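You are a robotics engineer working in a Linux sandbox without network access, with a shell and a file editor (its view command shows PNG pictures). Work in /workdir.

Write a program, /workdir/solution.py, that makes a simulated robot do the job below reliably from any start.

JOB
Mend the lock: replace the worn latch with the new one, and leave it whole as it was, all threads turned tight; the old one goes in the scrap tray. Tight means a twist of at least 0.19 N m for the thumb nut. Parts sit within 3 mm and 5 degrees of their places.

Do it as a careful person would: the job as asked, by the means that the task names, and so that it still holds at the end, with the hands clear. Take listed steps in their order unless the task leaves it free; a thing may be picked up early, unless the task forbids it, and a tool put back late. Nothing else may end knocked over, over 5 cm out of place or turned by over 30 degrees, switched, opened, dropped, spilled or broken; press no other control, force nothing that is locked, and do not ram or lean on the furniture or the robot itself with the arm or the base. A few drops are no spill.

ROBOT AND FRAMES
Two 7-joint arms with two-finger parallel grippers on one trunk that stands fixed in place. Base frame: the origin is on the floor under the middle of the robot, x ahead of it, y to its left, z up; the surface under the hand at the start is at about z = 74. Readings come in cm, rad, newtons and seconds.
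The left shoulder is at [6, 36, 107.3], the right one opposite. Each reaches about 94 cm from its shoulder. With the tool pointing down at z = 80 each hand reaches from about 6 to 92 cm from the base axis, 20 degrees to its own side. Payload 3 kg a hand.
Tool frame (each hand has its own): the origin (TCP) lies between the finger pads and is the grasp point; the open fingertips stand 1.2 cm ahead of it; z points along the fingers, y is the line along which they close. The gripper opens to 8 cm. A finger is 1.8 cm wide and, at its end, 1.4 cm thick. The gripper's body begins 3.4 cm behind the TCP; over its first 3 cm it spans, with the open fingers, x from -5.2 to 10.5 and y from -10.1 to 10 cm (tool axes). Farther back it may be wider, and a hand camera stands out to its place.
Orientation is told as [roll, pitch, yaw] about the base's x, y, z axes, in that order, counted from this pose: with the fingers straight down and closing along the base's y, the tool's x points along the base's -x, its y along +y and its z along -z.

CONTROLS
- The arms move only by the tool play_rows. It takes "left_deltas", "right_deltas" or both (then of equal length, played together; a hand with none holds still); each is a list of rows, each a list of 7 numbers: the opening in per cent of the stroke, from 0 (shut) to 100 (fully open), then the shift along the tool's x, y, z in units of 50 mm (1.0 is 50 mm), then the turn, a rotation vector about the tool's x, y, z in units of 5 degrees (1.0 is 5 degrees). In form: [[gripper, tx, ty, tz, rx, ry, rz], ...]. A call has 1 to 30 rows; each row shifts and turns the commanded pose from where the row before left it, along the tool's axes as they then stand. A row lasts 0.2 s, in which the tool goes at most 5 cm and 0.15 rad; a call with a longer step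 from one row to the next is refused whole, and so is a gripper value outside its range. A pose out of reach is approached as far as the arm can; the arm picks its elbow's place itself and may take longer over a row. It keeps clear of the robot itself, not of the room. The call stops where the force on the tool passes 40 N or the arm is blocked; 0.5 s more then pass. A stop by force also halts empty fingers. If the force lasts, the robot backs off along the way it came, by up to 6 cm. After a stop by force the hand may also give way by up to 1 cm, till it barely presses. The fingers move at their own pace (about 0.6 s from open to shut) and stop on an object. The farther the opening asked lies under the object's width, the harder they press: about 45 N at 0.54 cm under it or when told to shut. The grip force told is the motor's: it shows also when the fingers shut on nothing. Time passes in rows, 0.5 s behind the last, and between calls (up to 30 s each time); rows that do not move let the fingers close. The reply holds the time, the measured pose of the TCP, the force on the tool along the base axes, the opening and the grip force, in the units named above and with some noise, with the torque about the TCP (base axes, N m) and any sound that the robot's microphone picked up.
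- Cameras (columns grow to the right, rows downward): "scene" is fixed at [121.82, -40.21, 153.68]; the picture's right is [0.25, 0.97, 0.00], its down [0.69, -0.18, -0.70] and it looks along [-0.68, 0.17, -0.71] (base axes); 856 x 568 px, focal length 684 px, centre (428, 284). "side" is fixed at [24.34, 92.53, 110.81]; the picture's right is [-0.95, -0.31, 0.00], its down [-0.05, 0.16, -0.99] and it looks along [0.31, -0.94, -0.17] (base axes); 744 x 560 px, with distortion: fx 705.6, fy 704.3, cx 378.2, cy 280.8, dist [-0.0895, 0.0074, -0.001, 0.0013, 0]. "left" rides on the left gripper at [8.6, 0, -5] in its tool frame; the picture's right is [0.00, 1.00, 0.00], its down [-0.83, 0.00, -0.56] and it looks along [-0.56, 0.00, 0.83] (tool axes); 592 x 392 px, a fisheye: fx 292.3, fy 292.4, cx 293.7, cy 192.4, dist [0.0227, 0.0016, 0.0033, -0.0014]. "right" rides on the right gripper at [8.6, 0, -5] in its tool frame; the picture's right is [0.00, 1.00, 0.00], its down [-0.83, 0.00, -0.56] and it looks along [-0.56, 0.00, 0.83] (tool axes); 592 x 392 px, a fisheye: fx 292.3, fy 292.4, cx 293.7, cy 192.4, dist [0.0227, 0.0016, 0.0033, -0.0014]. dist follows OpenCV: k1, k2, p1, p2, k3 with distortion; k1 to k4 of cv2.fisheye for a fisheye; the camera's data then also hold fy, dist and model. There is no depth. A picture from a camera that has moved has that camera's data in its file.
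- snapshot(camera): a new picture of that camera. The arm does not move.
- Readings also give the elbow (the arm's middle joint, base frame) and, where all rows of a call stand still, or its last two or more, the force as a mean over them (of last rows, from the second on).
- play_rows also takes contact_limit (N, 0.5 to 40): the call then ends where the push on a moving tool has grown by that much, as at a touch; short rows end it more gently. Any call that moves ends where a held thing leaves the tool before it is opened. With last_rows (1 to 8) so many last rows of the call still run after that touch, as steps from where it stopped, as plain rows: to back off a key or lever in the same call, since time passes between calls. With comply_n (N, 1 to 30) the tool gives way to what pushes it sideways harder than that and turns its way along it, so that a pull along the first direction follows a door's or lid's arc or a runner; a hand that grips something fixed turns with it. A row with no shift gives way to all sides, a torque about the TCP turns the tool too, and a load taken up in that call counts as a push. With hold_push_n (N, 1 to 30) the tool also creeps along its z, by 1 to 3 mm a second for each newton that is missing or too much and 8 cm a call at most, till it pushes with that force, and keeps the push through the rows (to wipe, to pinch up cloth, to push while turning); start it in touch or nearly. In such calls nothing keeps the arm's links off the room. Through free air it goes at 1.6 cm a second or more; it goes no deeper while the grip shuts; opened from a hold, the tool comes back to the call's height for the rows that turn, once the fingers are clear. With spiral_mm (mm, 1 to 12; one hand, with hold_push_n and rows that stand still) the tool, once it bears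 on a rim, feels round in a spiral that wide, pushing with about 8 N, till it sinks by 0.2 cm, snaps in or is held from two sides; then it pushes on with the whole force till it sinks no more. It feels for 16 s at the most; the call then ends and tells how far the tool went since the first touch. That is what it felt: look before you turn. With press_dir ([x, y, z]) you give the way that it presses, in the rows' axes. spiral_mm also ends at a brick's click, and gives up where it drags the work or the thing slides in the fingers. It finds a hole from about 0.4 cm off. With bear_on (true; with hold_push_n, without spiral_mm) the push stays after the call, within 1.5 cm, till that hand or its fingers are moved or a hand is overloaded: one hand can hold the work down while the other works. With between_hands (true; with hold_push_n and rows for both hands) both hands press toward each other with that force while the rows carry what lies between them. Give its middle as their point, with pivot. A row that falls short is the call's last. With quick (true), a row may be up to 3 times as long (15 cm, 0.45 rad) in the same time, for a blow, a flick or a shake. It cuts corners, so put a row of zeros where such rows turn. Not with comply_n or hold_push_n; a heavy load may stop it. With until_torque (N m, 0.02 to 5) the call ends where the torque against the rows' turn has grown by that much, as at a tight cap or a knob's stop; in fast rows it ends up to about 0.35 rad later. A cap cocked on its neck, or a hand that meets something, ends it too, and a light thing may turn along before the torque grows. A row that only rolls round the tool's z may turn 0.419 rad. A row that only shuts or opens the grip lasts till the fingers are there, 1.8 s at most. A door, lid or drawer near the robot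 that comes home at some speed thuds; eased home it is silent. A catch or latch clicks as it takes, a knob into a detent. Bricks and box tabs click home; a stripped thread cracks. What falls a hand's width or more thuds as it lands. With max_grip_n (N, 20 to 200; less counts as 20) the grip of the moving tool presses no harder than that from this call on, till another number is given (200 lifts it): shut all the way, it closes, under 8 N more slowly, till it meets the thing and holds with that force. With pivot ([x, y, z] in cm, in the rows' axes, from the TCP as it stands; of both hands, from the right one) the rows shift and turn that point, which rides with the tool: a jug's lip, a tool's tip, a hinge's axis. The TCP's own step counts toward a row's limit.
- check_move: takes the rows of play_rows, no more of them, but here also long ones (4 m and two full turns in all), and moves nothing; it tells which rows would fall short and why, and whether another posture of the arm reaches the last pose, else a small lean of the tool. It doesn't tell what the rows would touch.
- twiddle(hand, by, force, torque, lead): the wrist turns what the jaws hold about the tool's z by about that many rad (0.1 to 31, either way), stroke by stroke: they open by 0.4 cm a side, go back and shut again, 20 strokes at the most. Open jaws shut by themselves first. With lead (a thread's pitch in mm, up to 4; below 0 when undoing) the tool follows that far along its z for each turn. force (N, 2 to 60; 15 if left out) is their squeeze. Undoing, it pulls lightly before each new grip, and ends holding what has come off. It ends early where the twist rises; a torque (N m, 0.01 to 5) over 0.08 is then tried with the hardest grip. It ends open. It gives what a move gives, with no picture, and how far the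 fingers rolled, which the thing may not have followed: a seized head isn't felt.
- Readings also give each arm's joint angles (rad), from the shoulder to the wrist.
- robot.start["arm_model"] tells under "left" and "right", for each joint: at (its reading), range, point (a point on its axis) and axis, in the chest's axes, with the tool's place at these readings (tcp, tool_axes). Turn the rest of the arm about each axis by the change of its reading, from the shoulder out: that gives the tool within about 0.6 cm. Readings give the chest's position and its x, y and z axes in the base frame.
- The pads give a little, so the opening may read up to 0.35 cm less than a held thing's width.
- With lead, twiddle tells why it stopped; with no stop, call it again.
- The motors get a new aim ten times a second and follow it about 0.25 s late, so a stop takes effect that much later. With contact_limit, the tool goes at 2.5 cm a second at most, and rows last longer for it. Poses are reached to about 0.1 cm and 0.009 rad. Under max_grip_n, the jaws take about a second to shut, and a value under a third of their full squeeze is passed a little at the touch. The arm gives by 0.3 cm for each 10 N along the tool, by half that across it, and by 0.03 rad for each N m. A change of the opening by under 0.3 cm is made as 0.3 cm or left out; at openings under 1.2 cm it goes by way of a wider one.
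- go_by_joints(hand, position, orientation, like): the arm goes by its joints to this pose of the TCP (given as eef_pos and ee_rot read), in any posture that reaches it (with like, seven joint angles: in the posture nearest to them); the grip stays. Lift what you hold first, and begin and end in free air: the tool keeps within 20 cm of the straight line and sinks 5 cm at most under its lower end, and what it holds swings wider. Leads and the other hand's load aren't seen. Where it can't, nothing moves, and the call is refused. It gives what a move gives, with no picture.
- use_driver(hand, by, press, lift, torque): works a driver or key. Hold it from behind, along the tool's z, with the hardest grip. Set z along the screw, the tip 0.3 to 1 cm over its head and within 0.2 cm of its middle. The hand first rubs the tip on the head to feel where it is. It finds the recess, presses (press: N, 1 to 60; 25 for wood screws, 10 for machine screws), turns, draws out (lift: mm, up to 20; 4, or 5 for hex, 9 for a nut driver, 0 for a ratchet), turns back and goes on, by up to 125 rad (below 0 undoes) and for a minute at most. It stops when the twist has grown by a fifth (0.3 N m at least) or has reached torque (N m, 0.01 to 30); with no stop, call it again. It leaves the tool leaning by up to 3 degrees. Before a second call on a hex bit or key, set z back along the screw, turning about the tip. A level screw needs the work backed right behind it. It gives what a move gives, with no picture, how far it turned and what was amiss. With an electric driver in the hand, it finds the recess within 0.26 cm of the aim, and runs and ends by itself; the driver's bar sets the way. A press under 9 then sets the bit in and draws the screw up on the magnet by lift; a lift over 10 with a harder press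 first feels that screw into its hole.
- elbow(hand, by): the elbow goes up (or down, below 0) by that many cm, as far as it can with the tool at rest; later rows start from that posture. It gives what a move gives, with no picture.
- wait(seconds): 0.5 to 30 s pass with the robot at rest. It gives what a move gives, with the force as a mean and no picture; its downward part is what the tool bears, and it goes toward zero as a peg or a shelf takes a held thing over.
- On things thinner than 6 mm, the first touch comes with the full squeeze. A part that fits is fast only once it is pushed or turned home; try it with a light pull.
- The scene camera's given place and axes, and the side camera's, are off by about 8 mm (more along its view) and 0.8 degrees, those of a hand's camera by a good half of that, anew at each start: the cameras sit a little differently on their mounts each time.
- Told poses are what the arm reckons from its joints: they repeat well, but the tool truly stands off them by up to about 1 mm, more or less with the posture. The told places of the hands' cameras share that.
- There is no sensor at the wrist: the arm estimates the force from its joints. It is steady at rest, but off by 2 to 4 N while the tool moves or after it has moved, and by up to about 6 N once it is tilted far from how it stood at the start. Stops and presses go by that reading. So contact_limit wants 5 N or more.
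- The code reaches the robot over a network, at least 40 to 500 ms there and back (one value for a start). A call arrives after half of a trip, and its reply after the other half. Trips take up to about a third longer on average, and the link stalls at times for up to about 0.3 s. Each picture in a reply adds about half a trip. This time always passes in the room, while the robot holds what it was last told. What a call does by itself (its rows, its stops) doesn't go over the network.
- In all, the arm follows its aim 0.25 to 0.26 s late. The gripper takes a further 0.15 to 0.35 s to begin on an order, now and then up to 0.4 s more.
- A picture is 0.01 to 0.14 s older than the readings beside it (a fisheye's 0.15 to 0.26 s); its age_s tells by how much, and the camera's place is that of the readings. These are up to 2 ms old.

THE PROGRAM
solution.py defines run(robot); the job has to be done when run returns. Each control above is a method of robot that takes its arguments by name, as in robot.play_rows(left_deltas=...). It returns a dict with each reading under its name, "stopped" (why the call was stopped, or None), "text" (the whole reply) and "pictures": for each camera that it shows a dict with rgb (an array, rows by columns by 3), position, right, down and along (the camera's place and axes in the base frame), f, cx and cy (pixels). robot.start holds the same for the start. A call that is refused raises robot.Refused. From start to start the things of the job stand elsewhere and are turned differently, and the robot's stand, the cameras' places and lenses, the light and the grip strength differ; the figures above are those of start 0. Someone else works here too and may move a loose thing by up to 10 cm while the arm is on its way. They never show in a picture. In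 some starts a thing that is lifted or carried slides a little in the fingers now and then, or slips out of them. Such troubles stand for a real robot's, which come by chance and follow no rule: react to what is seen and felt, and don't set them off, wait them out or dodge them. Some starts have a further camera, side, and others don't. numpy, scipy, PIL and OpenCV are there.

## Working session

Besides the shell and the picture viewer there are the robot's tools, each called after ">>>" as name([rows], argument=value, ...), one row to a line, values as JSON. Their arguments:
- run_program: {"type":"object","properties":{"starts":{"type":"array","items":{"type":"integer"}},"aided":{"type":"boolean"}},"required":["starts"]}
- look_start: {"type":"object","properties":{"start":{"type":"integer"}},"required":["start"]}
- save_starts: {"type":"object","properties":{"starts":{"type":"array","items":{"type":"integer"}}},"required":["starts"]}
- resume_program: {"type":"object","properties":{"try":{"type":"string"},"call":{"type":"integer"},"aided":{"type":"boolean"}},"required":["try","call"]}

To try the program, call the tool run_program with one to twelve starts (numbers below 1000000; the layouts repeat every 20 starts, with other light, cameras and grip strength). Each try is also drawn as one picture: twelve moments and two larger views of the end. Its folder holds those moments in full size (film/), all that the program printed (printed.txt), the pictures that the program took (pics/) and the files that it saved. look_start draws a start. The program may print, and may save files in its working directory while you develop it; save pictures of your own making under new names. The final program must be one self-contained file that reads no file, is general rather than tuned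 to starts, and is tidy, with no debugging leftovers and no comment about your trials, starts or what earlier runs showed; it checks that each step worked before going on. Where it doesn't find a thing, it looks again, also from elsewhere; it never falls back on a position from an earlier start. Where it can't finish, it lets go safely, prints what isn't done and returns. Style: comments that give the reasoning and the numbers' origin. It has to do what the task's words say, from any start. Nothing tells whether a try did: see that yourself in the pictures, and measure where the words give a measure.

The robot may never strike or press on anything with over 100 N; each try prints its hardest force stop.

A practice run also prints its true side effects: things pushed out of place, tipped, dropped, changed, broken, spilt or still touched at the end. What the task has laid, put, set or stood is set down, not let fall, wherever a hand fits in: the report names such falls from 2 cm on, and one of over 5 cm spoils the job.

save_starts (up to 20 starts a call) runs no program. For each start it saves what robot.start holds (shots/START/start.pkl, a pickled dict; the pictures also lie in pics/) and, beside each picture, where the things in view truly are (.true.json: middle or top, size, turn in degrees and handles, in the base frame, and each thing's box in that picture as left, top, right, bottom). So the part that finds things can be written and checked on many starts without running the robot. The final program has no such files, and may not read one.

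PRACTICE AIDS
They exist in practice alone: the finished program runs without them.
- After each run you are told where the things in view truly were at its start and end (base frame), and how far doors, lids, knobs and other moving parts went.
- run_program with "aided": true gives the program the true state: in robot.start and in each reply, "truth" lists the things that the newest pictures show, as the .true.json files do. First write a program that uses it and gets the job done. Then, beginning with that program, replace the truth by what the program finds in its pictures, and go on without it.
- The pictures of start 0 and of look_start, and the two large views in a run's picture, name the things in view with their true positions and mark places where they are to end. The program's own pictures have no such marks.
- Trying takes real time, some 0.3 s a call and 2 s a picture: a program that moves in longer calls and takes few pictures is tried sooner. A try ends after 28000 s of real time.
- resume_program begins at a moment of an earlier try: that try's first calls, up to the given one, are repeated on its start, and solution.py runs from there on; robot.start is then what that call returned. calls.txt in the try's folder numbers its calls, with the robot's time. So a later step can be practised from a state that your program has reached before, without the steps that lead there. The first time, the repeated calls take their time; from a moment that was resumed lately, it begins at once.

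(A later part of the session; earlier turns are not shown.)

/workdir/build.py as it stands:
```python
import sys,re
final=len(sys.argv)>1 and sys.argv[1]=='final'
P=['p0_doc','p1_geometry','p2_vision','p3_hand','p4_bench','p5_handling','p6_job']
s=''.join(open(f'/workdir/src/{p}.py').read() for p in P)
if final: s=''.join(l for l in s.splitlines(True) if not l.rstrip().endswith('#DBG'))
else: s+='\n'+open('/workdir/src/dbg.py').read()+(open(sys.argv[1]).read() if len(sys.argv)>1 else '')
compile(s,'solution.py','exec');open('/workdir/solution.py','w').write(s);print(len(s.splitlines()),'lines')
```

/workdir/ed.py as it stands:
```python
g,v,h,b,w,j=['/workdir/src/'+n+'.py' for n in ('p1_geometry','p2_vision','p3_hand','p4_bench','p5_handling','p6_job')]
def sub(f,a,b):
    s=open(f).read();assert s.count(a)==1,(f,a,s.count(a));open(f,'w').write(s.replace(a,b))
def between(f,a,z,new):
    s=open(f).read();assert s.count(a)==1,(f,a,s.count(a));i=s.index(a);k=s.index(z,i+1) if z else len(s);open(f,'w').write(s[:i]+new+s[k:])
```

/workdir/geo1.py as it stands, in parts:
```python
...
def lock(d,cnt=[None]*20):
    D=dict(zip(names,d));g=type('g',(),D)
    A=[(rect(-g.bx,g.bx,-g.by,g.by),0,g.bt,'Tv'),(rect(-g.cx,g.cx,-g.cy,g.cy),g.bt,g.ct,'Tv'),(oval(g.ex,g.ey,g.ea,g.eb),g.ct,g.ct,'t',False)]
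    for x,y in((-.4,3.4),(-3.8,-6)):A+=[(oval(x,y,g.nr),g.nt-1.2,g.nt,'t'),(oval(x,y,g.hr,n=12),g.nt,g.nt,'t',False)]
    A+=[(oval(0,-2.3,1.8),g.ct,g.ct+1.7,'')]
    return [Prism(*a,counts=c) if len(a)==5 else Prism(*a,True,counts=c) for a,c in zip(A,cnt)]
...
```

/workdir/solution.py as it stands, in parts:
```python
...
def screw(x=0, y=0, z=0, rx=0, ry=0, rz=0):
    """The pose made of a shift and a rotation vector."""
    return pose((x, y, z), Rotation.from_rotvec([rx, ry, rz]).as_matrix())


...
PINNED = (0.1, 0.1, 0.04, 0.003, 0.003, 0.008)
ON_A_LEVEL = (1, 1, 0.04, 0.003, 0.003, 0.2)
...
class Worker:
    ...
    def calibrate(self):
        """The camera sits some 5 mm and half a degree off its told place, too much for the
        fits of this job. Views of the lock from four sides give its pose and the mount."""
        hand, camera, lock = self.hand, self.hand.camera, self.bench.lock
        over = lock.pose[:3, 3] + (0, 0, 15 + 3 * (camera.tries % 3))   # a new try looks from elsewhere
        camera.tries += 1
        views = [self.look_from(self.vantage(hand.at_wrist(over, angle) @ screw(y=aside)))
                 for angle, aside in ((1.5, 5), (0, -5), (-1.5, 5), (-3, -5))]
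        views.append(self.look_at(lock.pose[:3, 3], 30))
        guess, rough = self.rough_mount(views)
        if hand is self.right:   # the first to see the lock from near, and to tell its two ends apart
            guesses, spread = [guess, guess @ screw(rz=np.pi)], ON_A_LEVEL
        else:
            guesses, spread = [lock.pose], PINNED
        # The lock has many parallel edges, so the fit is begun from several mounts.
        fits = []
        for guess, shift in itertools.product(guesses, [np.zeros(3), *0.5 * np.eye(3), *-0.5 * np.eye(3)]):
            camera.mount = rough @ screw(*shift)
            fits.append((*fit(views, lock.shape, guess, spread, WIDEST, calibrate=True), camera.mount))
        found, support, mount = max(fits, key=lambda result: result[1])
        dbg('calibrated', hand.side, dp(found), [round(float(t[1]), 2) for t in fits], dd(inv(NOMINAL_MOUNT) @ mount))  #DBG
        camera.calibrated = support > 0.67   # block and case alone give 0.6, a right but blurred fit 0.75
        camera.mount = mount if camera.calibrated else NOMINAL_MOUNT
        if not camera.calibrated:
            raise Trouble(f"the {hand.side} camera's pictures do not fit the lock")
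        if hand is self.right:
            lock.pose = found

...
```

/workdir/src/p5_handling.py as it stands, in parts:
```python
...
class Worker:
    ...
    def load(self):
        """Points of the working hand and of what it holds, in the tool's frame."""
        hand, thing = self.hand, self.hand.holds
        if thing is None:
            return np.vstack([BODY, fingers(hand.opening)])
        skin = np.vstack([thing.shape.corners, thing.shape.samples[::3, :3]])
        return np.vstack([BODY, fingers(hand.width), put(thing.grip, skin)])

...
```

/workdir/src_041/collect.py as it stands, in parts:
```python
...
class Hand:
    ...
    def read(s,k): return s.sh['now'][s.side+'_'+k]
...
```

```bash
cd /workdir && python3 - <<'E'
from ed import *
sub(w,'''        if hand is self.right:   # the first to see the lock from near, and to tell its two ends apart
            guesses, spread = [guess, guess @ screw(rz=np.pi)], ON_A_LEVEL
        else:
            guesses, spread = [lock.pose], PINNED
''','''        # Support: a wrong mount gives about 0.5, the lock the wrong way round 0.6, a right fit 0.7 to 0.9.
        if hand is self.right:   # the first to see the lock from near, and to tell its two ends apart
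            guesses, spread, enough = [guess, guess @ screw(rz=np.pi)], ON_A_LEVEL, 0.7
        else:
            guesses, spread, enough = [lock.pose], PINNED, 0.6
''')
sub(w,'''        camera.calibrated = support > 0.67   # block and case alone give 0.6, a right but blurred fit 0.75
''','''        camera.calibrated = support > enough
''')
E
python3 build.py final && awk 'length>120{print FILENAME": "FNR}' solution.py; python3 -c "import solution"; grep -n -i -E "dbg|trial|\bstart [0-9]|\brun [0-9]|open\(|debug|TODO" solution.py; python3 - <<'E'
import ast,re,collections
s=open('/workdir/solution.py').read();t=ast.parse(s)
names=collections.Counter(re.findall(r'[A-Za-z_]\w*',re.sub(r'#.*','',s)))
defs=set()
for n in ast.walk(t):
    if isinstance(n,(ast.FunctionDef,ast.ClassDef)): defs.add(n.name)
    if isinstance(n,ast.Name) and isinstance(n.ctx,ast.Store): defs.add(n.id)
    if isinstance(n,ast.Attribute) and isinstance(n.ctx,ast.Store): defs.add(n.attr)
    if isinstance(n,ast.alias): defs.add(n.asname or n.name)
print('used once:',[d for d in defs if names[d]<2])
E
rm -rf src_046; cp -r src src_046; cp solution.py final_c.py; rm -rf __pycache__
```

```text
1792 lines
used once: []
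```

>>> run_program(starts=[232,233,234,235,236,237,238,239,240,241,242,243])

```text
start 232: the program ran to its end; ended at 1210 s after 628 calls; force stops 0; side effects: none; picture: runs/046_start232/film.png
truly, at the start (base frame, cm): new latch middle [59.2, 13.3, 74.8], turned 56.0 degrees; lock cover middle [59.0, -16.0, 79.0], turned -90.0 degrees; thumb nut middle [58.6, -12.6, 79.2], turned -90.0 degrees; thumb nut middle [55.2, -22.0, 79.2], turned -90.0 degrees; worn latch middle [61.2, -12.8, 77.0], turned -90.0 degrees; lock scrap top [74.2, 8.9, 74.4], turned -124.0 degrees; cover rest middle [62.0, -40.5, 74.6], turned -90.0 degrees; leaflet middle [91.2, -30.9, 87.3], turned -84.0 degrees; scrap tray middle [74.2, 8.9, 75.5], turned -124.0 degrees
truly, at the end (base frame, cm): new latch middle [61.2, -12.8, 77.0], turned -90.0 degrees; lock cover middle [59.1, -16.1, 79.0], turned -90.0 degrees; thumb nut middle [58.6, -12.6, 79.2], turned 39.0 degrees; thumb nut middle [55.2, -22.0, 79.2], turned 49.0 degrees; worn latch middle [74.1, 8.8, 75.2], turned -109.0 degrees; lock scrap top [74.2, 8.9, 74.4], turned -124.0 degrees; cover rest middle [62.0, -40.5, 74.6], turned -90.0 degrees; oat flaker middle [56.0, -92.3, 101.8], turned 0.0 degrees
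Trouble: the cover slipped out of the fingers.
Trouble: the cover sits askew in the fingers.
Trouble: the place for the cover is taken.
Trouble: the place for the cover is taken.
Trouble: the place for the cover is taken.
Trouble: the thumb nut gave the fingers no hold.
The lock is mended.

start 233: the program ran to its end; ended at 873 s after 513 calls; force stops 0; side effects: none; picture: runs/046_start233/film.png
truly, at the start (base frame, cm): new latch middle [39.7, -4.2, 74.8], turned -129.0 degrees; lock cover middle [59.0, -11.0, 79.0], turned -90.0 degrees; thumb nut middle [58.6, -7.6, 79.2], turned -90.0 degrees; thumb nut middle [55.2, -17.0, 79.2], turned -90.0 degrees; worn latch middle [61.2, -7.8, 77.0], turned -90.0 degrees; lock scrap top [58.5, 18.0, 74.4], turned 109.0 degrees; cover rest middle [62.0, -35.5, 74.6], turned -90.0 degrees; scrap tray middle [58.5, 18.0, 75.5], turned 109.0 degrees; leaflet middle [91.9, -22.2, 87.3], turned -103.0 degrees
truly, at the end (base frame, cm): new latch middle [61.2, -7.8, 77.0], turned -90.0 degrees; lock cover middle [59.1, -11.0, 79.0], turned -90.0 degrees; thumb nut middle [58.6, -7.6, 79.2], turned 48.0 degrees; thumb nut middle [55.2, -17.0, 79.2], turned 33.0 degrees; worn latch middle [58.4, 18.0, 75.2], turned -85.0 degrees; lock scrap top [58.5, 18.0, 74.4], turned 109.0 degrees; oat flaker middle [56.0, -87.2, 101.8], turned 0.0 degrees; cover rest middle [62.0, -35.5, 74.6], turned -90.0 degrees
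The lock is mended.

start 234: the program ran to its end; ended at 1133 s after 674 calls; force stops 0; side effects: none; picture: runs/046_start234/film.png
truly, at the start (base frame, cm): new latch middle [46.4, 5.9, 74.8], turned -18.0 degrees; lock cover middle [69.0, -11.0, 79.0], turned -90.0 degrees; thumb nut middle [68.6, -7.6, 79.2], turned -90.0 degrees; thumb nut middle [65.2, -17.0, 79.2], turned -90.0 degrees; worn latch middle [71.2, -7.8, 77.0], turned -90.0 degrees; lock scrap top [75.5, 23.5, 74.4], turned 121.0 degrees; scrap tray middle [75.5, 23.5, 75.5], turned 121.0 degrees; cover rest middle [72.0, -35.5, 74.6], turned -90.0 degrees; leaflet middle [90.8, -26.0, 87.3], turned -87.0 degrees
truly, at the end (base frame, cm): new latch middle [71.2, -7.7, 77.0], turned -90.0 degrees; lock cover middle [69.1, -11.1, 79.0], turned -90.0 degrees; thumb nut middle [68.6, -7.6, 79.2], turned -21.0 degrees; thumb nut middle [65.2, -17.0, 79.2], turned 32.0 degrees; worn latch middle [75.5, 23.6, 75.2], turned -58.0 degrees; lock scrap top [75.5, 23.5, 74.4], turned 121.0 degrees; oat flaker middle [66.0, -87.3, 101.8], turned 0.0 degrees
The lock is mended.

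start 235: the program ran to its end; ended at 1018 s after 558 calls; force stops 0; side effects: none; picture: runs/046_start235/film.png
truly, at the start (base frame, cm): new latch middle [57.7, 10.8, 74.8], turned -91.0 degrees; lock cover middle [59.0, -16.0, 79.0], turned -90.0 degrees; thumb nut middle [58.6, -12.6, 79.2], turned -90.0 degrees; thumb nut middle [55.2, -22.0, 79.2], turned -90.0 degrees; worn latch middle [61.2, -12.8, 77.0], turned -90.0 degrees; lock scrap top [74.8, 2.7, 74.4], turned -88.0 degrees; scrap tray middle [74.8, 2.7, 75.5], turned -88.0 degrees; cover rest middle [62.0, -40.5, 74.6], turned -90.0 degrees; leaflet middle [84.1, -35.3, 87.3], turned -88.0 degrees
truly, at the end (base frame, cm): new latch middle [61.2, -12.8, 77.0], turned -90.0 degrees; lock cover middle [59.1, -16.0, 79.0], turned -90.0 degrees; thumb nut middle [58.6, -12.6, 79.2], turned 39.0 degrees; thumb nut middle [55.2, -22.0, 79.2], turned 35.0 degrees; worn latch middle [74.8, 3.4, 75.2], turned -117.0 degrees; lock scrap top [74.8, 2.7, 74.4], turned -88.0 degrees; cover rest middle [62.0, -40.5, 74.6], turned -90.0 degrees; oat flaker middle [56.0, -92.2, 101.8], turned 0.0 degrees
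Trouble: the cover slipped out of the fingers.
The lock is mended.

start 236: the program ran to its end; ended at 969 s after 531 calls; force stops 0; side effects: none; picture: runs/046_start236/film.png
truly, at the start (base frame, cm): new latch middle [51.1, 7.1, 74.8], turned 158.0 degrees; lock cover middle [59.0, -11.0, 79.0], turned -90.0 degrees; thumb nut middle [58.6, -7.6, 79.2], turned -90.0 degrees; thumb nut middle [55.2, -17.0, 79.2], turned -90.0 degrees; worn latch middle [61.2, -7.8, 77.0], turned -90.0 degrees; lock scrap top [75.9, 11.9, 74.4], turned -92.0 degrees; cover rest middle [62.0, -35.5, 74.6], turned -90.0 degrees; scrap tray middle [75.9, 11.9, 75.5], turned -92.0 degrees; leaflet middle [89.5, -24.1, 87.3], turned -104.0 degrees
truly, at the end (base frame, cm): new latch middle [61.2, -7.9, 77.0], turned -90.0 degrees; lock cover middle [59.1, -11.1, 79.0], turned -90.0 degrees; thumb nut middle [58.6, -7.6, 79.2], turned 45.0 degrees; thumb nut middle [55.2, -17.0, 79.2], turned 38.0 degrees; worn latch middle [75.9, 11.7, 75.2], turned -92.0 degrees; lock scrap top [75.9, 11.9, 74.4], turned -92.0 degrees; oat flaker middle [56.0, -87.3, 101.8], turned 0.0 degrees; cover rest middle [62.0, -35.5, 74.6], turned -90.0 degrees
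The lock is mended.

start 237: the program ran to its end; ended at 1252 s after 563 calls; force stops 0; side effects: none; picture: runs/046_start237/film.png
truly, at the start (base frame, cm): new latch middle [55.3, 10.0, 74.8], turned -107.0 degrees; lock cover middle [59.0, -11.0, 79.0], turned -90.0 degrees; thumb nut middle [58.6, -7.6, 79.2], turned -90.0 degrees; thumb nut middle [55.2, -17.0, 79.2], turned -90.0 degrees; worn latch middle [61.2, -7.8, 77.0], turned -90.0 degrees; lock scrap top [73.5, 15.7, 74.4], turned -68.0 degrees; cover rest middle [62.0, -35.5, 74.6], turned -90.0 degrees; scrap tray middle [73.5, 15.7, 75.5], turned -68.0 degrees; leaflet middle [88.5, -22.8, 87.3], turned -75.0 degrees
truly, at the end (base frame, cm): new latch middle [61.2, -7.9, 77.0], turned -90.0 degrees; lock cover middle [59.1, -11.0, 79.0], turned -90.0 degrees; thumb nut middle [58.6, -7.6, 79.2], turned 44.0 degrees; thumb nut middle [55.2, -17.0, 79.2], turned 35.0 degrees; worn latch middle [73.4, 15.9, 75.2], turned -82.0 degrees; lock scrap top [73.5, 15.7, 74.4], turned -68.0 degrees; oat flaker middle [56.0, -87.3, 101.8], turned 0.0 degrees; cover rest middle [62.0, -35.5, 74.6], turned -90.0 degrees
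Trouble: the new latch gave the fingers no hold.
The lock is mended.

start 238: the program ran to its end; ended at 1027 s after 590 calls; force stops 1, the hardest at 40 N; side effects: none; picture: runs/046_start238/film.png
truly, at the start (base frame, cm): new latch middle [36.2, 1.8, 74.8], turned 162.0 degrees; lock cover middle [59.0, -11.0, 79.0], turned -90.0 degrees; thumb nut middle [58.6, -7.6, 79.2], turned -90.0 degrees; thumb nut middle [55.2, -17.0, 79.2], turned -90.0 degrees; worn latch middle [61.2, -7.8, 77.0], turned -90.0 degrees; lock scrap top [61.4, 25.1, 74.4], turned 155.0 degrees; scrap tray middle [61.4, 25.1, 75.5], turned 155.0 degrees; cover rest middle [62.0, -35.5, 74.6], turned -90.0 degrees
truly, at the end (base frame, cm): new latch middle [61.2, -7.7, 77.0], turned -89.0 degrees; lock cover middle [59.1, -11.0, 79.0], turned -90.0 degrees; thumb nut middle [58.6, -7.6, 79.2], turned 33.0 degrees; thumb nut middle [55.2, -17.0, 79.2], turned 44.0 degrees; worn latch middle [61.2, 25.1, 75.2], turned -10.0 degrees; lock scrap top [61.4, 25.1, 74.4], turned 155.0 degrees; oat flaker middle [56.0, -87.3, 101.8], turned 0.0 degrees; cover rest middle [62.0, -35.5, 74.6], turned -90.0 degrees
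Trouble: the cover slipped out of the fingers.
Trouble: the cover sits askew in the fingers.
The lock is mended.

start 239: the program ran to its end; ended at 1105 s after 539 calls; force stops 0; side effects: none; picture: runs/046_start239/film.png
truly, at the start (base frame, cm): new latch middle [37.8, 6.9, 74.8], turned 173.0 degrees; lock cover middle [59.0, -11.0, 79.0], turned -90.0 degrees; thumb nut middle [58.6, -7.6, 79.2], turned -90.0 degrees; thumb nut middle [55.2, -17.0, 79.2], turned -90.0 degrees; worn latch middle [61.2, -7.8, 77.0], turned -90.0 degrees; lock scrap top [70.9, 16.2, 74.4], turned -57.0 degrees; cover rest middle [62.0, -35.5, 74.6], turned -90.0 degrees; scrap tray middle [70.9, 16.2, 75.5], turned -57.0 degrees; leaflet middle [84.3, -22.4, 87.3], turned -79.0 degrees
truly, at the end (base frame, cm): new latch middle [61.2, -7.8, 77.0], turned -90.0 degrees; lock cover middle [59.1, -11.0, 79.0], turned -90.0 degrees; thumb nut middle [58.6, -7.6, 79.2], turned 40.0 degrees; thumb nut middle [55.2, -17.0, 79.2], turned 33.0 degrees; worn latch middle [71.4, 16.5, 75.2], turned -86.0 degrees; lock scrap top [70.9, 16.2, 74.4], turned -57.0 degrees; oat flaker middle [56.0, -87.3, 101.8], turned 0.0 degrees; cover rest middle [62.0, -35.5, 74.6], turned -90.0 degrees
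The lock is mended.

start 240: the program ran to its end; ended at 1037 s after 554 calls; force stops 1, the hardest at 40 N; side effects: none; picture: runs/046_start240/film.png
truly, at the start (base frame, cm): new latch middle [52.2, -5.3, 74.8], turned 44.0 degrees; lock cover middle [64.0, -21.0, 79.0], turned -90.0 degrees; thumb nut middle [63.6, -17.6, 79.2], turned -90.0 degrees; thumb nut middle [60.2, -27.0, 79.2], turned -90.0 degrees; worn latch middle [66.2, -17.8, 77.0], turned -90.0 degrees; lock scrap top [86.0, -8.7, 74.4], turned -100.0 degrees; cover rest middle [67.0, -45.5, 74.6], turned -90.0 degrees
truly, at the end (base frame, cm): new latch middle [66.2, -17.7, 77.0], turned -90.0 degrees; lock cover middle [64.1, -21.0, 79.0], turned -90.0 degrees; thumb nut middle [63.6, -17.6, 79.2], turned 47.0 degrees; thumb nut middle [60.2, -27.0, 79.2], turned 31.0 degrees; worn latch middle [85.9, -9.7, 75.2], turned 107.0 degrees; lock scrap top [85.5, -8.9, 74.4], turned -99.0 degrees; cover rest middle [67.0, -45.5, 74.6], turned -90.0 degrees
truly, parts that move: red mailer tuck flap turns from 90 (shut) to 0 (open) degrees: -0 at the start, -0 to -0 on the way, -0 at the end
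Trouble: the new latch slipped out of the fingers.
The lock is mended.

start 241: the program ran to its end; ended at 983 s after 563 calls; force stops 0; side effects: none; picture: runs/046_start241/film.png
truly, at the start (base frame, cm): new latch middle [45.8, 6.9, 74.8], turned 163.0 degrees; lock cover middle [59.0, -11.0, 79.0], turned -90.0 degrees; thumb nut middle [58.6, -7.6, 79.2], turned -90.0 degrees; thumb nut middle [55.2, -17.0, 79.2], turned -90.0 degrees; worn latch middle [61.2, -7.8, 77.0], turned -90.0 degrees; lock scrap top [70.8, 11.3, 74.4], turned -102.0 degrees; cover rest middle [62.0, -35.5, 74.6], turned -90.0 degrees; scrap tray middle [70.8, 11.3, 75.5], turned -102.0 degrees
truly, at the end (base frame, cm): new latch middle [61.2, -7.8, 77.0], turned -90.0 degrees; lock cover middle [59.1, -11.0, 79.0], turned -90.0 degrees; thumb nut middle [58.6, -7.6, 79.2], turned 116.0 degrees; thumb nut middle [55.2, -17.0, 79.2], turned 40.0 degrees; worn latch middle [70.8, 11.1, 75.2], turned -87.0 degrees; lock scrap top [70.8, 11.3, 74.4], turned -102.0 degrees; oat flaker middle [56.0, -87.3, 101.8], turned 0.0 degrees; cover rest middle [62.0, -35.5, 74.6], turned -90.0 degrees
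Trouble: the thumb nut slipped out of the fingers.
The lock is mended.

start 242: the program ran to its end; ended at 1024 s after 543 calls; force stops 0; side effects: none; picture: runs/046_start242/film.png
truly, at the start (base frame, cm): new latch middle [45.7, 7.1, 74.8], turned -6.0 degrees; lock cover middle [59.0, -11.0, 79.0], turned -90.0 degrees; thumb nut middle [58.6, -7.6, 79.2], turned -90.0 degrees; thumb nut middle [55.2, -17.0, 79.2], turned -90.0 degrees; worn latch middle [61.2, -7.8, 77.0], turned -90.0 degrees; lock scrap top [72.6, 15.9, 74.4], turned -78.0 degrees; cover rest middle [62.0, -35.5, 74.6], turned -90.0 degrees; leaflet middle [89.6, -19.8, 87.3], turned -107.0 degrees; scrap tray middle [72.6, 15.9, 75.5], turned -78.0 degrees
truly, at the end (base frame, cm): new latch middle [61.2, -7.7, 77.0], turned -90.0 degrees; lock cover middle [59.0, -11.0, 79.0], turned -90.0 degrees; thumb nut middle [58.6, -7.6, 79.2], turned 35.0 degrees; thumb nut middle [55.2, -17.0, 79.2], turned -36.0 degrees; worn latch middle [72.4, 15.7, 75.2], turned -64.0 degrees; lock scrap top [72.6, 15.9, 74.4], turned -78.0 degrees; oat flaker middle [56.0, -87.3, 101.8], turned 0.0 degrees; cover rest middle [62.0, -35.5, 74.6], turned -90.0 degrees
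The lock is mended.

start 243: the program ran to its end; ended at 1110 s after 607 calls; force stops 0; side effects: none; picture: runs/046_start243/film.png
truly, at the start (base frame, cm): new latch middle [56.9, 18.5, 74.8], turned 91.0 degrees; lock cover middle [64.0, -6.0, 79.0], turned -90.0 degrees; thumb nut middle [63.6, -2.6, 79.2], turned -90.0 degrees; thumb nut middle [60.2, -12.0, 79.2], turned -90.0 degrees; worn latch middle [66.2, -2.8, 77.0], turned -90.0 degrees; lock scrap top [86.4, 13.3, 74.4], turned -88.0 degrees; cover rest middle [67.0, -30.5, 74.6], turned -90.0 degrees; scrap tray middle [86.4, 13.3, 75.5], turned -88.0 degrees; leaflet middle [93.5, -25.7, 87.3], turned -84.0 degrees
truly, at the end (base frame, cm): new latch middle [66.2, -2.7, 77.0], turned -90.0 degrees; lock cover middle [64.0, -6.0, 79.0], turned -90.0 degrees; thumb nut middle [63.6, -2.6, 79.2], turned 41.0 degrees; thumb nut middle [60.2, -12.0, 79.2], turned 103.0 degrees; worn latch middle [85.7, 14.2, 75.2], turned 91.0 degrees; lock scrap top [86.3, 13.3, 74.4], turned -88.0 degrees; oat flaker middle [61.0, -82.3, 101.8], turned 0.0 degrees
truly, parts that move: red mailer tuck flap turns from 90 (shut) to 0 (open) degrees: -0 at the start, -0 to -0 on the way, -0 at the end
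Trouble: the thumb nut slipped out of the fingers.
Trouble: the thumb nut slipped out of the fingers.
The lock is mended.
```

```bash
cd /workdir && python3 - <<'E'
import json,glob,numpy as np,re
for s in (232,238,240):
  print(s)
  out=[]
  for f in sorted(glob.glob(f'runs/046_start{s}/pics/*.json')):
    d=json.load(open(f))
    n=int(f.split('/')[-1][:3])
    if 230<n<470: out.append('%s %s'%(f.split('/')[-1][:5], np.round(d['position']).astype(int).tolist()))
  print('; '.join(out))
E
```

```text
232
237_r [35, -22, 91]; 239_r [39, -32, 91]; 242_r [50, -14, 95]; 244_r [55, -24, 95]; 246_r [55, -35, 91]; 248_r [54, -46, 90]; 251_r [50, -18, 92]; 261_r [53, -43, 86]; 271_r [55, -35, 92]; 273_r [55, -46, 92]; 275_r [62, 7, 92]; 277_r [69, -2, 91]; 280_r [52, -11, 93]; 282_r [57, -21, 93]; 286_l [49, -18, 94]; 289_l [49, -13, 94]; 291_l [67, -12, 94]; 293_l [69, -17, 94]; 295_l [46, -3, 109]; 298_l [61, -6, 90]; 309_l [77, 15, 85]; 320_l [65, 7, 91]; 322_l [70, 17, 92]; 324_l [65, 7, 91]; 326_l [70, 17, 91]; 330_r [51, 12, 91]; 332_r [58, 4, 91]; 335_r [65, 22, 87]; 346_r [61, -23, 86]; 356_r [52, -11, 93]; 358_r [57, -21, 93]; 361_r [55, -35, 92]; 363_r [55, -46, 92]; 366_r [53, -43, 89]; 379_r [55, -35, 94]; 381_r [55, -46, 94]; 385_r [55, -48, 89]; 397_r [52, -23, 88]; 400_r [46, -5, 83]; 403_r [46, 7, 83]; 407_r [49, 16, 83]; 411_r [33, -48, 83]; 420_r [38, -43, 91]; 422_r [34, -54, 91]; 425_r [52, -11, 93]; 427_r [57, -21, 93]; 430_r [35, -46, 88]; 438_r [50, -18, 88]; 447_r [50, -14, 95]; 449_r [54, -24, 95]; 451_r [35, -15, 91]; 453_r [40, -25, 91]; 456_r [36, -20, 87]; 466_r [66, -8, 88]
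238
233_r [50, -10, 95]; 235_r [55, -19, 95]; 237_r [54, -31, 91]; 239_r [55, -42, 91]; 242_r [50, -13, 92]; 252_r [53, -38, 87]; 262_r [55, -30, 92]; 264_r [55, -41, 92]; 266_r [49, 20, 91]; 269_r [58, 13, 92]; 271_r [52, -7, 93]; 273_r [58, -16, 93]; 277_l [49, -13, 94]; 279_l [49, -9, 94]; 281_l [68, -7, 94]; 283_l [69, -12, 94]; 286_l [45, 1, 109]; 289_l [61, -1, 90]; 301_l [55, 28, 85]; 310_l [53, 21, 92]; 312_l [55, 32, 92]; 314_l [53, 22, 92]; 317_l [55, 32, 92]; 320_r [27, -1, 91]; 322_r [36, -7, 91]; 325_r [27, 5, 87]; 335_r [61, -18, 86]; 350_r [52, -7, 93]; 352_r [58, -16, 93]; 354_r [55, -30, 92]; 356_r [55, -41, 92]; 359_r [53, -38, 89]; 373_r [55, -30, 95]; 375_r [55, -41, 95]; 377_r [54, -30, 92]; 379_r [55, -41, 92]; 383_r [55, -43, 89]; 395_r [52, -18, 88]; 398_r [33, -44, 84]; 408_r [37, -38, 91]; 410_r [35, -49, 91]; 412_r [52, -7, 93]; 414_r [58, -16, 93]; 417_r [34, -41, 88]; 426_r [50, -13, 88]; 434_r [50, -9, 95]; 436_r [55, -19, 95]; 438_r [35, -10, 91]; 440_r [41, -19, 91]; 443_r [37, -15, 87]; 452_r [65, -2, 88]
240
235_r [42, -27, 91]; 237_r [44, -38, 91]; 240_r [55, -18, 95]; 242_r [59, -28, 95]; 244_r [60, -39, 90]; 246_r [59, -50, 91]; 249_r [55, -23, 92]; 258_r [58, -48, 87]; 268_r [60, -39, 92]; 270_r [59, -50, 92]; 272_r [71, -7, 92]; 275_r [74, -17, 91]; 277_r [58, -15, 93]; 279_r [61, -25, 93]; 283_r [66, -28, 90]; 292_r [81, -1, 86]; 302_r [71, -7, 91]; 304_r [72, -17, 91]; 306_r [70, -7, 92]; 308_r [72, -17, 92]; 311_r [43, -5, 91]; 313_r [50, -14, 91]; 316_r [59, 2, 87]; 331_r [45, -7, 94]; 333_r [51, -16, 94]; 336_r [44, -6, 91]; 338_r [50, -15, 91]; 341_r [61, 0, 88]; 349_r [66, -28, 86]; 361_r [58, -15, 93]; 363_r [61, -25, 93]; 365_r [60, -39, 92]; 367_r [59, -50, 92]; 371_r [58, -48, 89]; 381_r [55, -23, 88]; 390_r [55, -18, 95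]; 393_r [59, -28, 95]; 395_r [41, -17, 91]; 397_r [46, -27, 91]; 400_r [42, -22, 87]; 408_r [71, -14, 88]
```

View /workdir/runs/046_start232/film.png

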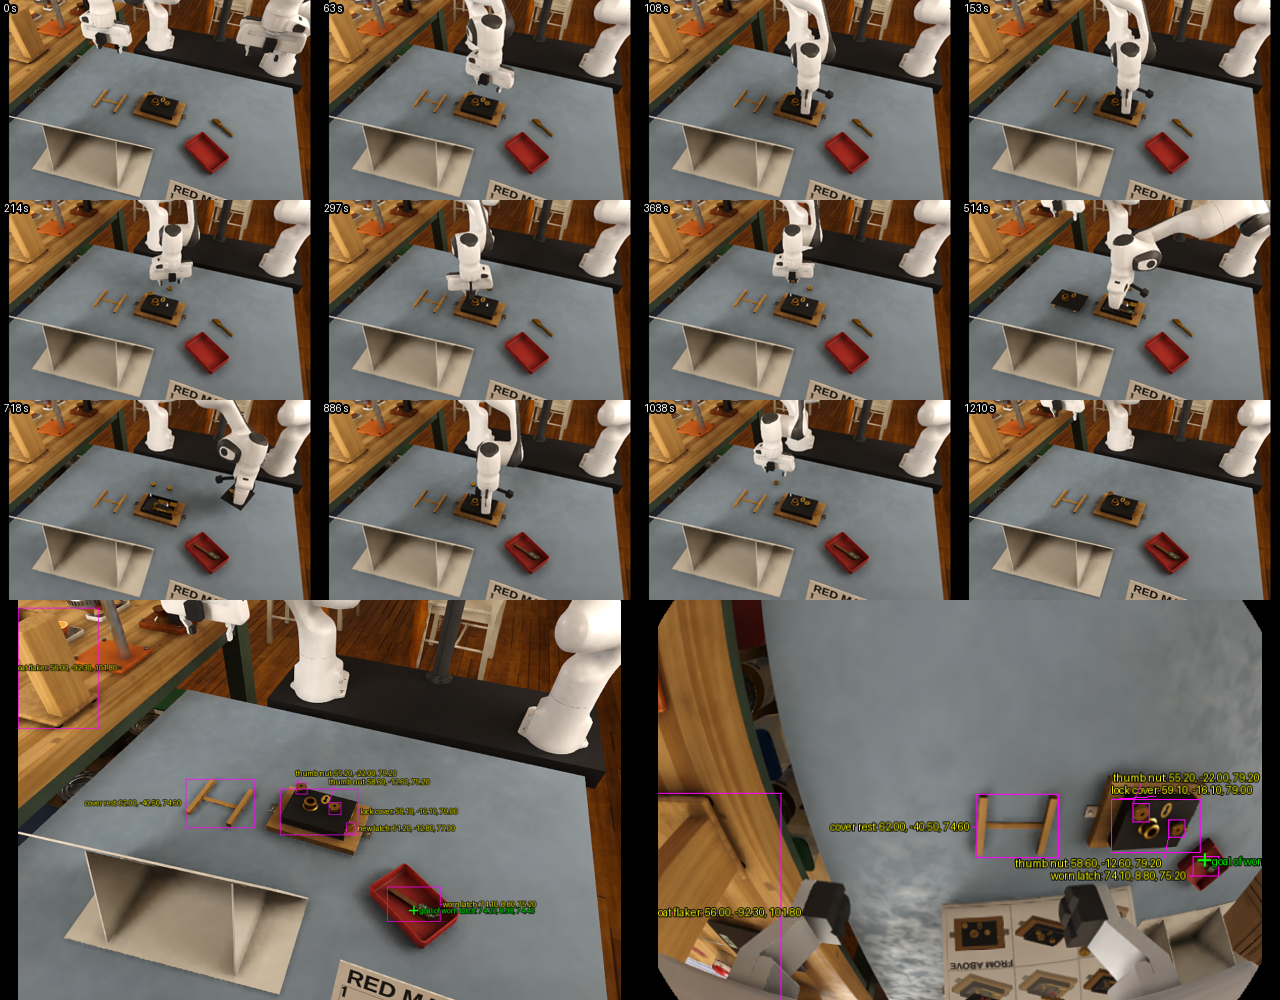

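```bash
cd /workdir && python3 - <<'E'
from PIL import Image
ns=[(232,385),(232,397),(232,400),(232,403),(232,407),(232,411),(238,383),(238,395),(238,398)]
ims=[Image.open(f'/workdir/runs/046_start{s}/pics/{n:03d}_right.png').convert('RGB') for s,n in ns]
W,H=ims[0].size
m=Image.new('RGB',(W*3,H*3))
for i,im in enumerate(ims): m.paste(im,((i%3)*W,(i//3)*H))
m.save('/workdir/v/a.png')
E
```

```text
(no output)
```

View /workdir/v/a.png

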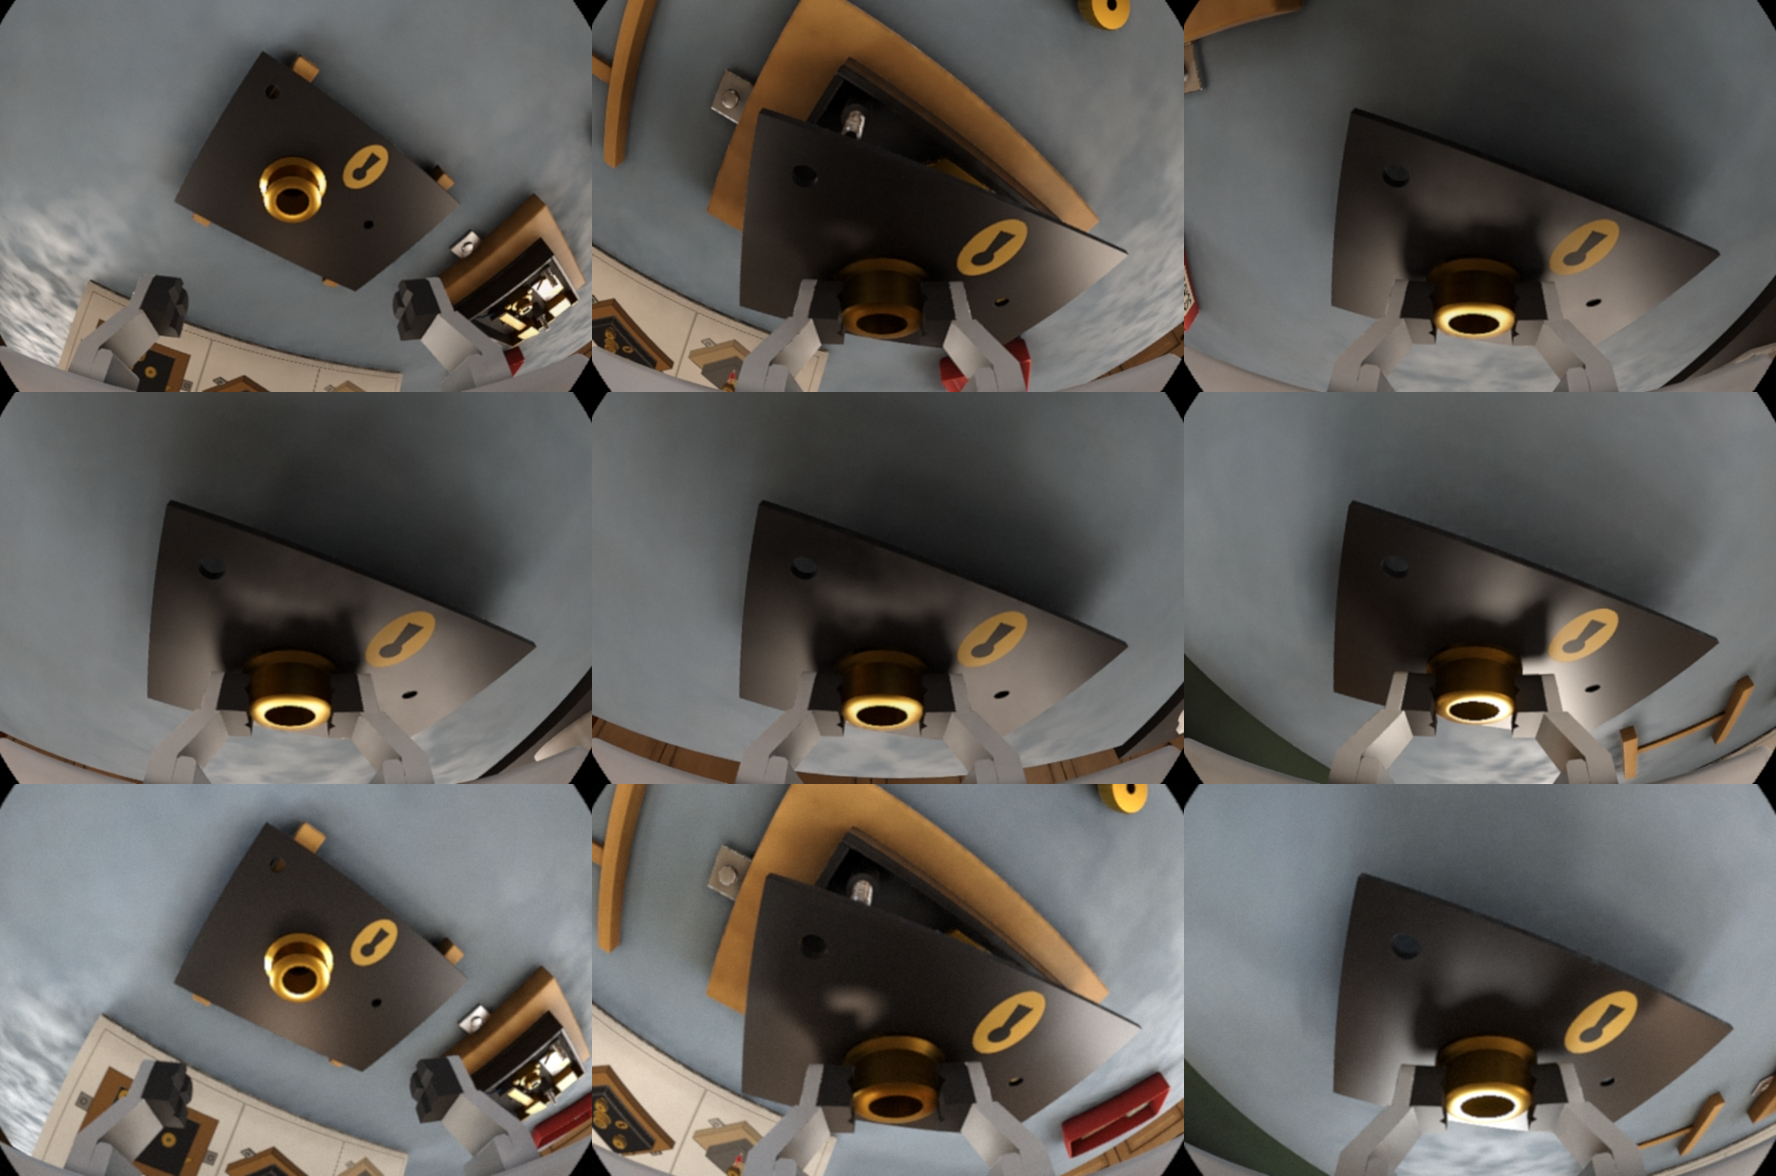

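```bash
cd /workdir && grep -h -o -E "STOP .{0,70}" runs/0[34]*/log.txt | sed -E 's/[0-9.]+/N/g' | sort | uniq -c | sort -rn | head; for f in runs/0[34]*/log.txt; do grep -H -E "STOP.*(40 N|force on the tool|blocked)" $f | cut -c6-260; done | tail -30
```

```text
   1234 STOP stopped in row N (right hand): the force on the tool changed by as muc
    654 STOP stopped in row N (right hand): the force on the tool changed by as mu
    205 STOP stopped in row N (right hand): the torque grew by the amount asked; th
    117 STOP stopped in row N (right hand): the torque grew by the amount asked; t
    105 STOP stopped in row N (left hand): the force on the tool changed by as much
     62 STOP stopped in row N (left hand): the force on the tool changed by as muc
     29 STOP stopped in row N (right hand): the held thing left the tool; the comma
     17 STOP stopped in row N (right hand): the held thing left the tool; the comm
     15 STOP stopped in row N (right hand): the arm was blocked (forearm on somethi
      7 STOP stopped in row N (right hand): the arm was blocked (forearm on someth
045_start230/log.txt: 705.5   #400 r 10 {'contact_limit': 6} [58.63, -2.6, 80.34] [-0.002, 0.002, -2.415] F [2.0, 0.3, -0.4] tz 0.13 w 2.52 48.1 el 126.31 j 0.555 -2.936 STOP stopped in row 6 (right hand): the force on the tool changed by as much as was a
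045_start230/log.txt: 706.8   #401 r 6 {'contact_limit': 6} [58.62, -2.6, 80.34] [-0.002, 0.002, -2.415] F [2.2, 0.5, -0.3] tz 0.13 w 2.52 47.5 el 126.31 j 0.555 -2.936 STOP stopped in row 4 (right hand): the force on the tool changed by as much as was as
045_start230/log.txt: 823.9   #479 r 11 {'contact_limit': 6} [58.54, -2.61, 81.34] [0.002, -0.002, 0.562] F [1.0, -0.1, -0.8] tz -0.05 w 1.27 0.2 el 128.7 j -0.012 -0.007 STOP stopped in row 11 (right hand): the force on the tool changed by as much as was
045_start230/log.txt: 825.1   #480 r 3 {'contact_limit': 6} [58.59, -2.6, 81.32] [0.002, -0.002, 0.562] F [0.9, 0.2, -0.9] tz 0.02 w 1.27 0.2 el 128.7 j -0.012 -0.007 STOP stopped in row 3 (right hand): the force on the tool changed by as much as was aske
045_start230/log.txt: 857.8   #501 r 10 {'contact_limit': 6} [55.25, -12.0, 80.37] [-0.003, 0.0, -2.529] F [0.3, -0.6, -2.1] tz 0.12 w 2.51 48.2 el 130.8 j 0.494 -2.955 STOP stopped in row 7 (right hand): the force on the tool changed by as much as was as
045_start230/log.txt: 858.9   #502 r 5 {'contact_limit': 6} [55.25, -12.0, 80.37] [-0.003, 0.002, -2.529] F [0.3, -0.7, -1.6] tz 0.14 w 2.51 47.9 el 130.81 j 0.494 -2.955 STOP stopped in row 3 (right hand): the force on the tool changed by as much as was 
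045_start230/log.txt: 976.6   #576 r 11 {'contact_limit': 6} [55.29, -11.96, 81.31] [0.0, 0.0, 0.452] F [2.1, -1.7, 0.9] tz 0.0 w 1.27 0.1 el 132.28 j -0.044 -0.028 STOP stopped in row 11 (right hand): the force on the tool changed by as much as was asked
045_start230/log.txt: 977.9   #577 r 3 {'contact_limit': 6} [55.29, -11.96, 81.31] [0.0, 0.0, 0.452] F [0.1, -2.8, 4.1] tz -0.1 w 1.27 0.0 el 132.28 j -0.044 -0.028 STOP stopped in row 3 (right hand): the force on the tool changed by as much as was asked;
045_start231/log.txt: 188.1   #102 r 17 {'contact_limit': 6} [50.03, -4.03, 75.41] [-0.005, 0.002, 0.631] F [-0.7, -1.1, 2.0] tz 0.11 w 2.53 37.9 el 127.9 j 0.421 0.429 STOP stopped in row 15 (right hand): the force on the tool changed by as much as was a
045_start231/log.txt: 189.2   #103 r 4 {'contact_limit': 6} [50.02, -4.02, 75.41] [-0.005, 0.0, 0.631] F [-0.5, -0.9, 2.1] tz 0.13 w 2.53 37.6 el 127.9 j 0.421 0.429 STOP stopped in row 3 (right hand): the force on the tool changed by as much as was asked
045_start231/log.txt: 390.6   #224 r 24 {'contact_limit': 6} [66.86, -32.78, 77.57] [0.004, -0.012, -0.005] F [0.3, -0.5, -0.8] tz 0.07 w 2.88 38.0 el 125.81 j -0.487 -0.33 STOP stopped in row 21 (right hand): the force on the tool changed by as much as w
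045_start231/log.txt: 391.8   #225 r 5 {'contact_limit': 6} [66.86, -32.78, 77.56] [0.002, -0.012, -0.005] F [0.1, -0.5, -0.1] tz 0.07 w 2.88 37.7 el 125.81 j -0.487 -0.33 STOP stopped in row 3 (right hand): the force on the tool changed by as much as was
045_start231/log.txt: 479.9   #265 l 25 {'contact_limit': 6} [77.82, 13.99, 75.8] [0.002, 0.005, -1.761] F [0.0, -0.6, 0.2] tz 0.02 w 0.96 37.9 el 112.79 j 0.586 -1.173 STOP stopped in row 24 (left hand): the force on the tool changed by as much as was as
045_start231/log.txt: 481.2   #266 l 5 {'contact_limit': 6} [77.68, 13.97, 75.83] [0.002, 0.005, -1.763] F [0.0, -0.4, 0.3] tz -0.01 w 0.96 38.1 el 112.98 j 0.586 -1.171 STOP stopped in row 4 (left hand): the force on the tool changed by as much as was as
045_start231/log.txt: 600.6   #310 l 17 {'contact_limit': 6} [45.46, 8.03, 75.54] [0.007, -0.009, 3.142] F [0.3, -1.7, -0.2] tz 0.01 w 0.96 38.1 el 129.31 j 0.567 -1.93 STOP stopped in row 15 (left hand): the force on the tool changed by as much as was as
045_start231/log.txt: 601.7   #311 l 5 {'contact_limit': 6} [45.4, 8.07, 75.55] [0.0, -0.012, -3.142] F [-0.7, -0.8, 1.0] tz -0.07 w 0.96 37.8 el 129.31 j 0.571 -1.93 STOP stopped in row 3 (left hand): the force on the tool changed by as much as was asked
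045_start231/log.txt: 647.3   #334 r 14 {'contact_limit': 6} [66.25, -4.18, 79.39] [-0.009, 0.002, 1.569] F [-1.1, -0.8, 1.4] tz 0.04 w 0.96 37.8 el 123.2 j -0.339 -1.293 STOP stopped in row 4 (right hand): the force on the tool changed by as much as was 
045_start231/log.txt: 648.5   #335 r 12 {'contact_limit': 6} [66.3, -4.16, 79.38] [-0.002, 0.005, 1.567] F [-0.2, -0.4, -0.6] tz 0.08 w 0.96 38.1 el 123.09 j -0.339 -1.288 STOP stopped in row 3 (right hand): the force on the tool changed by as much as was
045_start231/log.txt: 654.1   #337 r 10 {'contact_limit': 6} [66.18, -4.2, 77.61] [-0.002, 0.007, 1.567] F [0.4, -0.4, 1.5] tz 0.06 w 0.96 38.0 el 122.19 j -0.323 -1.29 STOP stopped in row 9 (right hand): the force on the tool changed by as much as was as
045_start231/log.txt: 655.5   #338 r 3 {'contact_limit': 6} [66.18, -4.21, 77.61] [-0.002, 0.007, 1.567] F [0.1, -0.7, 2.1] tz 0.1 w 0.96 38.1 el 122.19 j -0.323 -1.288 STOP stopped in row 3 (right hand): the force on the tool changed by as much as was as
045_start231/log.txt: 698.6   #363 r 12 {'contact_limit': 6} [63.94, -8.24, 80.19] [0.003, -0.004, 0.002] F [-0.6, -0.6, -1.7] tz 0.1 w 2.88 38.0 el 124.71 j -0.593 0.059 STOP stopped in row 10 (right hand): the force on the tool changed by as much as was
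045_start231/log.txt: 699.8   #364 r 4 {'contact_limit': 6} [63.94, -8.25, 80.19] [0.004, 0.002, 0.002] F [-1.0, -0.9, -0.9] tz 0.09 w 2.88 38.0 el 124.7 j -0.59 0.058 STOP stopped in row 3 (right hand): the force on the tool changed by as much as was ask
045_start231/log.txt: 742.8   #391 r 10 {'contact_limit': 6} [63.62, -2.59, 80.37] [-0.003, -0.005, -2.459] F [0.5, -1.3, 1.1] tz -0.01 w 2.53 38.0 el 125.41 j 0.084 -3.248 STOP stopped in row 6 (right hand): the force on the tool changed by as much as wa
045_start231/log.txt: 743.9   #392 r 6 {'contact_limit': 6} [63.62, -2.59, 80.37] [-0.003, -0.005, -2.459] F [0.9, -1.1, 1.0] tz 0.0 w 2.53 38.0 el 125.41 j 0.086 -3.248 STOP stopped in row 3 (right hand): the force on the tool changed by as much as was a
045_start231/log.txt: 876.8   #471 r 10 {'contact_limit': 6} [63.69, -2.62, 81.33] [0.0, 0.004, 0.525] F [0.4, -0.1, 0.9] tz -0.08 w 1.28 0.7 el 124.5 j -0.489 -0.295 STOP stopped in row 10 (right hand): the force on the tool changed by as much as was ask
045_start231/log.txt: 878.0   #472 r 3 {'contact_limit': 6} [63.63, -2.61, 81.33] [0.002, -0.005, 0.523] F [0.0, -0.9, 1.5] tz -0.12 w 1.28 0.0 el 124.7 j -0.485 -0.298 STOP stopped in row 3 (right hand): the force on the tool changed by as much as was as
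045_start231/log.txt: 912.6   #493 r 10 {'contact_limit': 6} [60.22, -12.0, 80.33] [0.002, 0.0, -2.567] F [0.6, -0.7, 0.8] tz 0.18 w 2.5 37.5 el 129.71 j 0.049 -3.262 STOP stopped in row 6 (right hand): the force on the tool changed by as much as was aske
045_start231/log.txt: 913.8   #494 r 5 {'contact_limit': 6} [60.22, -12.0, 80.33] [0.002, 0.0, -2.567] F [0.5, -0.7, 1.6] tz 0.18 w 2.5 38.0 el 129.71 j 0.051 -3.262 STOP stopped in row 3 (right hand): the force on the tool changed by as much as was asked
045_start231/log.txt:1040.7   #567 r 11 {'contact_limit': 6} [60.27, -12.03, 81.33] [-0.002, 0.005, 0.416] F [0.5, -1.2, 0.5] tz 0.04 w 1.28 0.0 el 128.7 j -0.552 -0.353 STOP stopped in row 11 (right hand): the force on the tool changed by as much as was 
045_start231/log.txt:1041.9   #568 r 3 {'contact_limit': 6} [60.25, -12.0, 81.33] [0.0, 0.003, 0.416] F [0.7, -0.9, 0.5] tz 0.01 w 1.28 0.1 el 128.7 j -0.548 -0.354 STOP stopped in row 3 (right hand): the force on the tool changed by as much as was asked;
```

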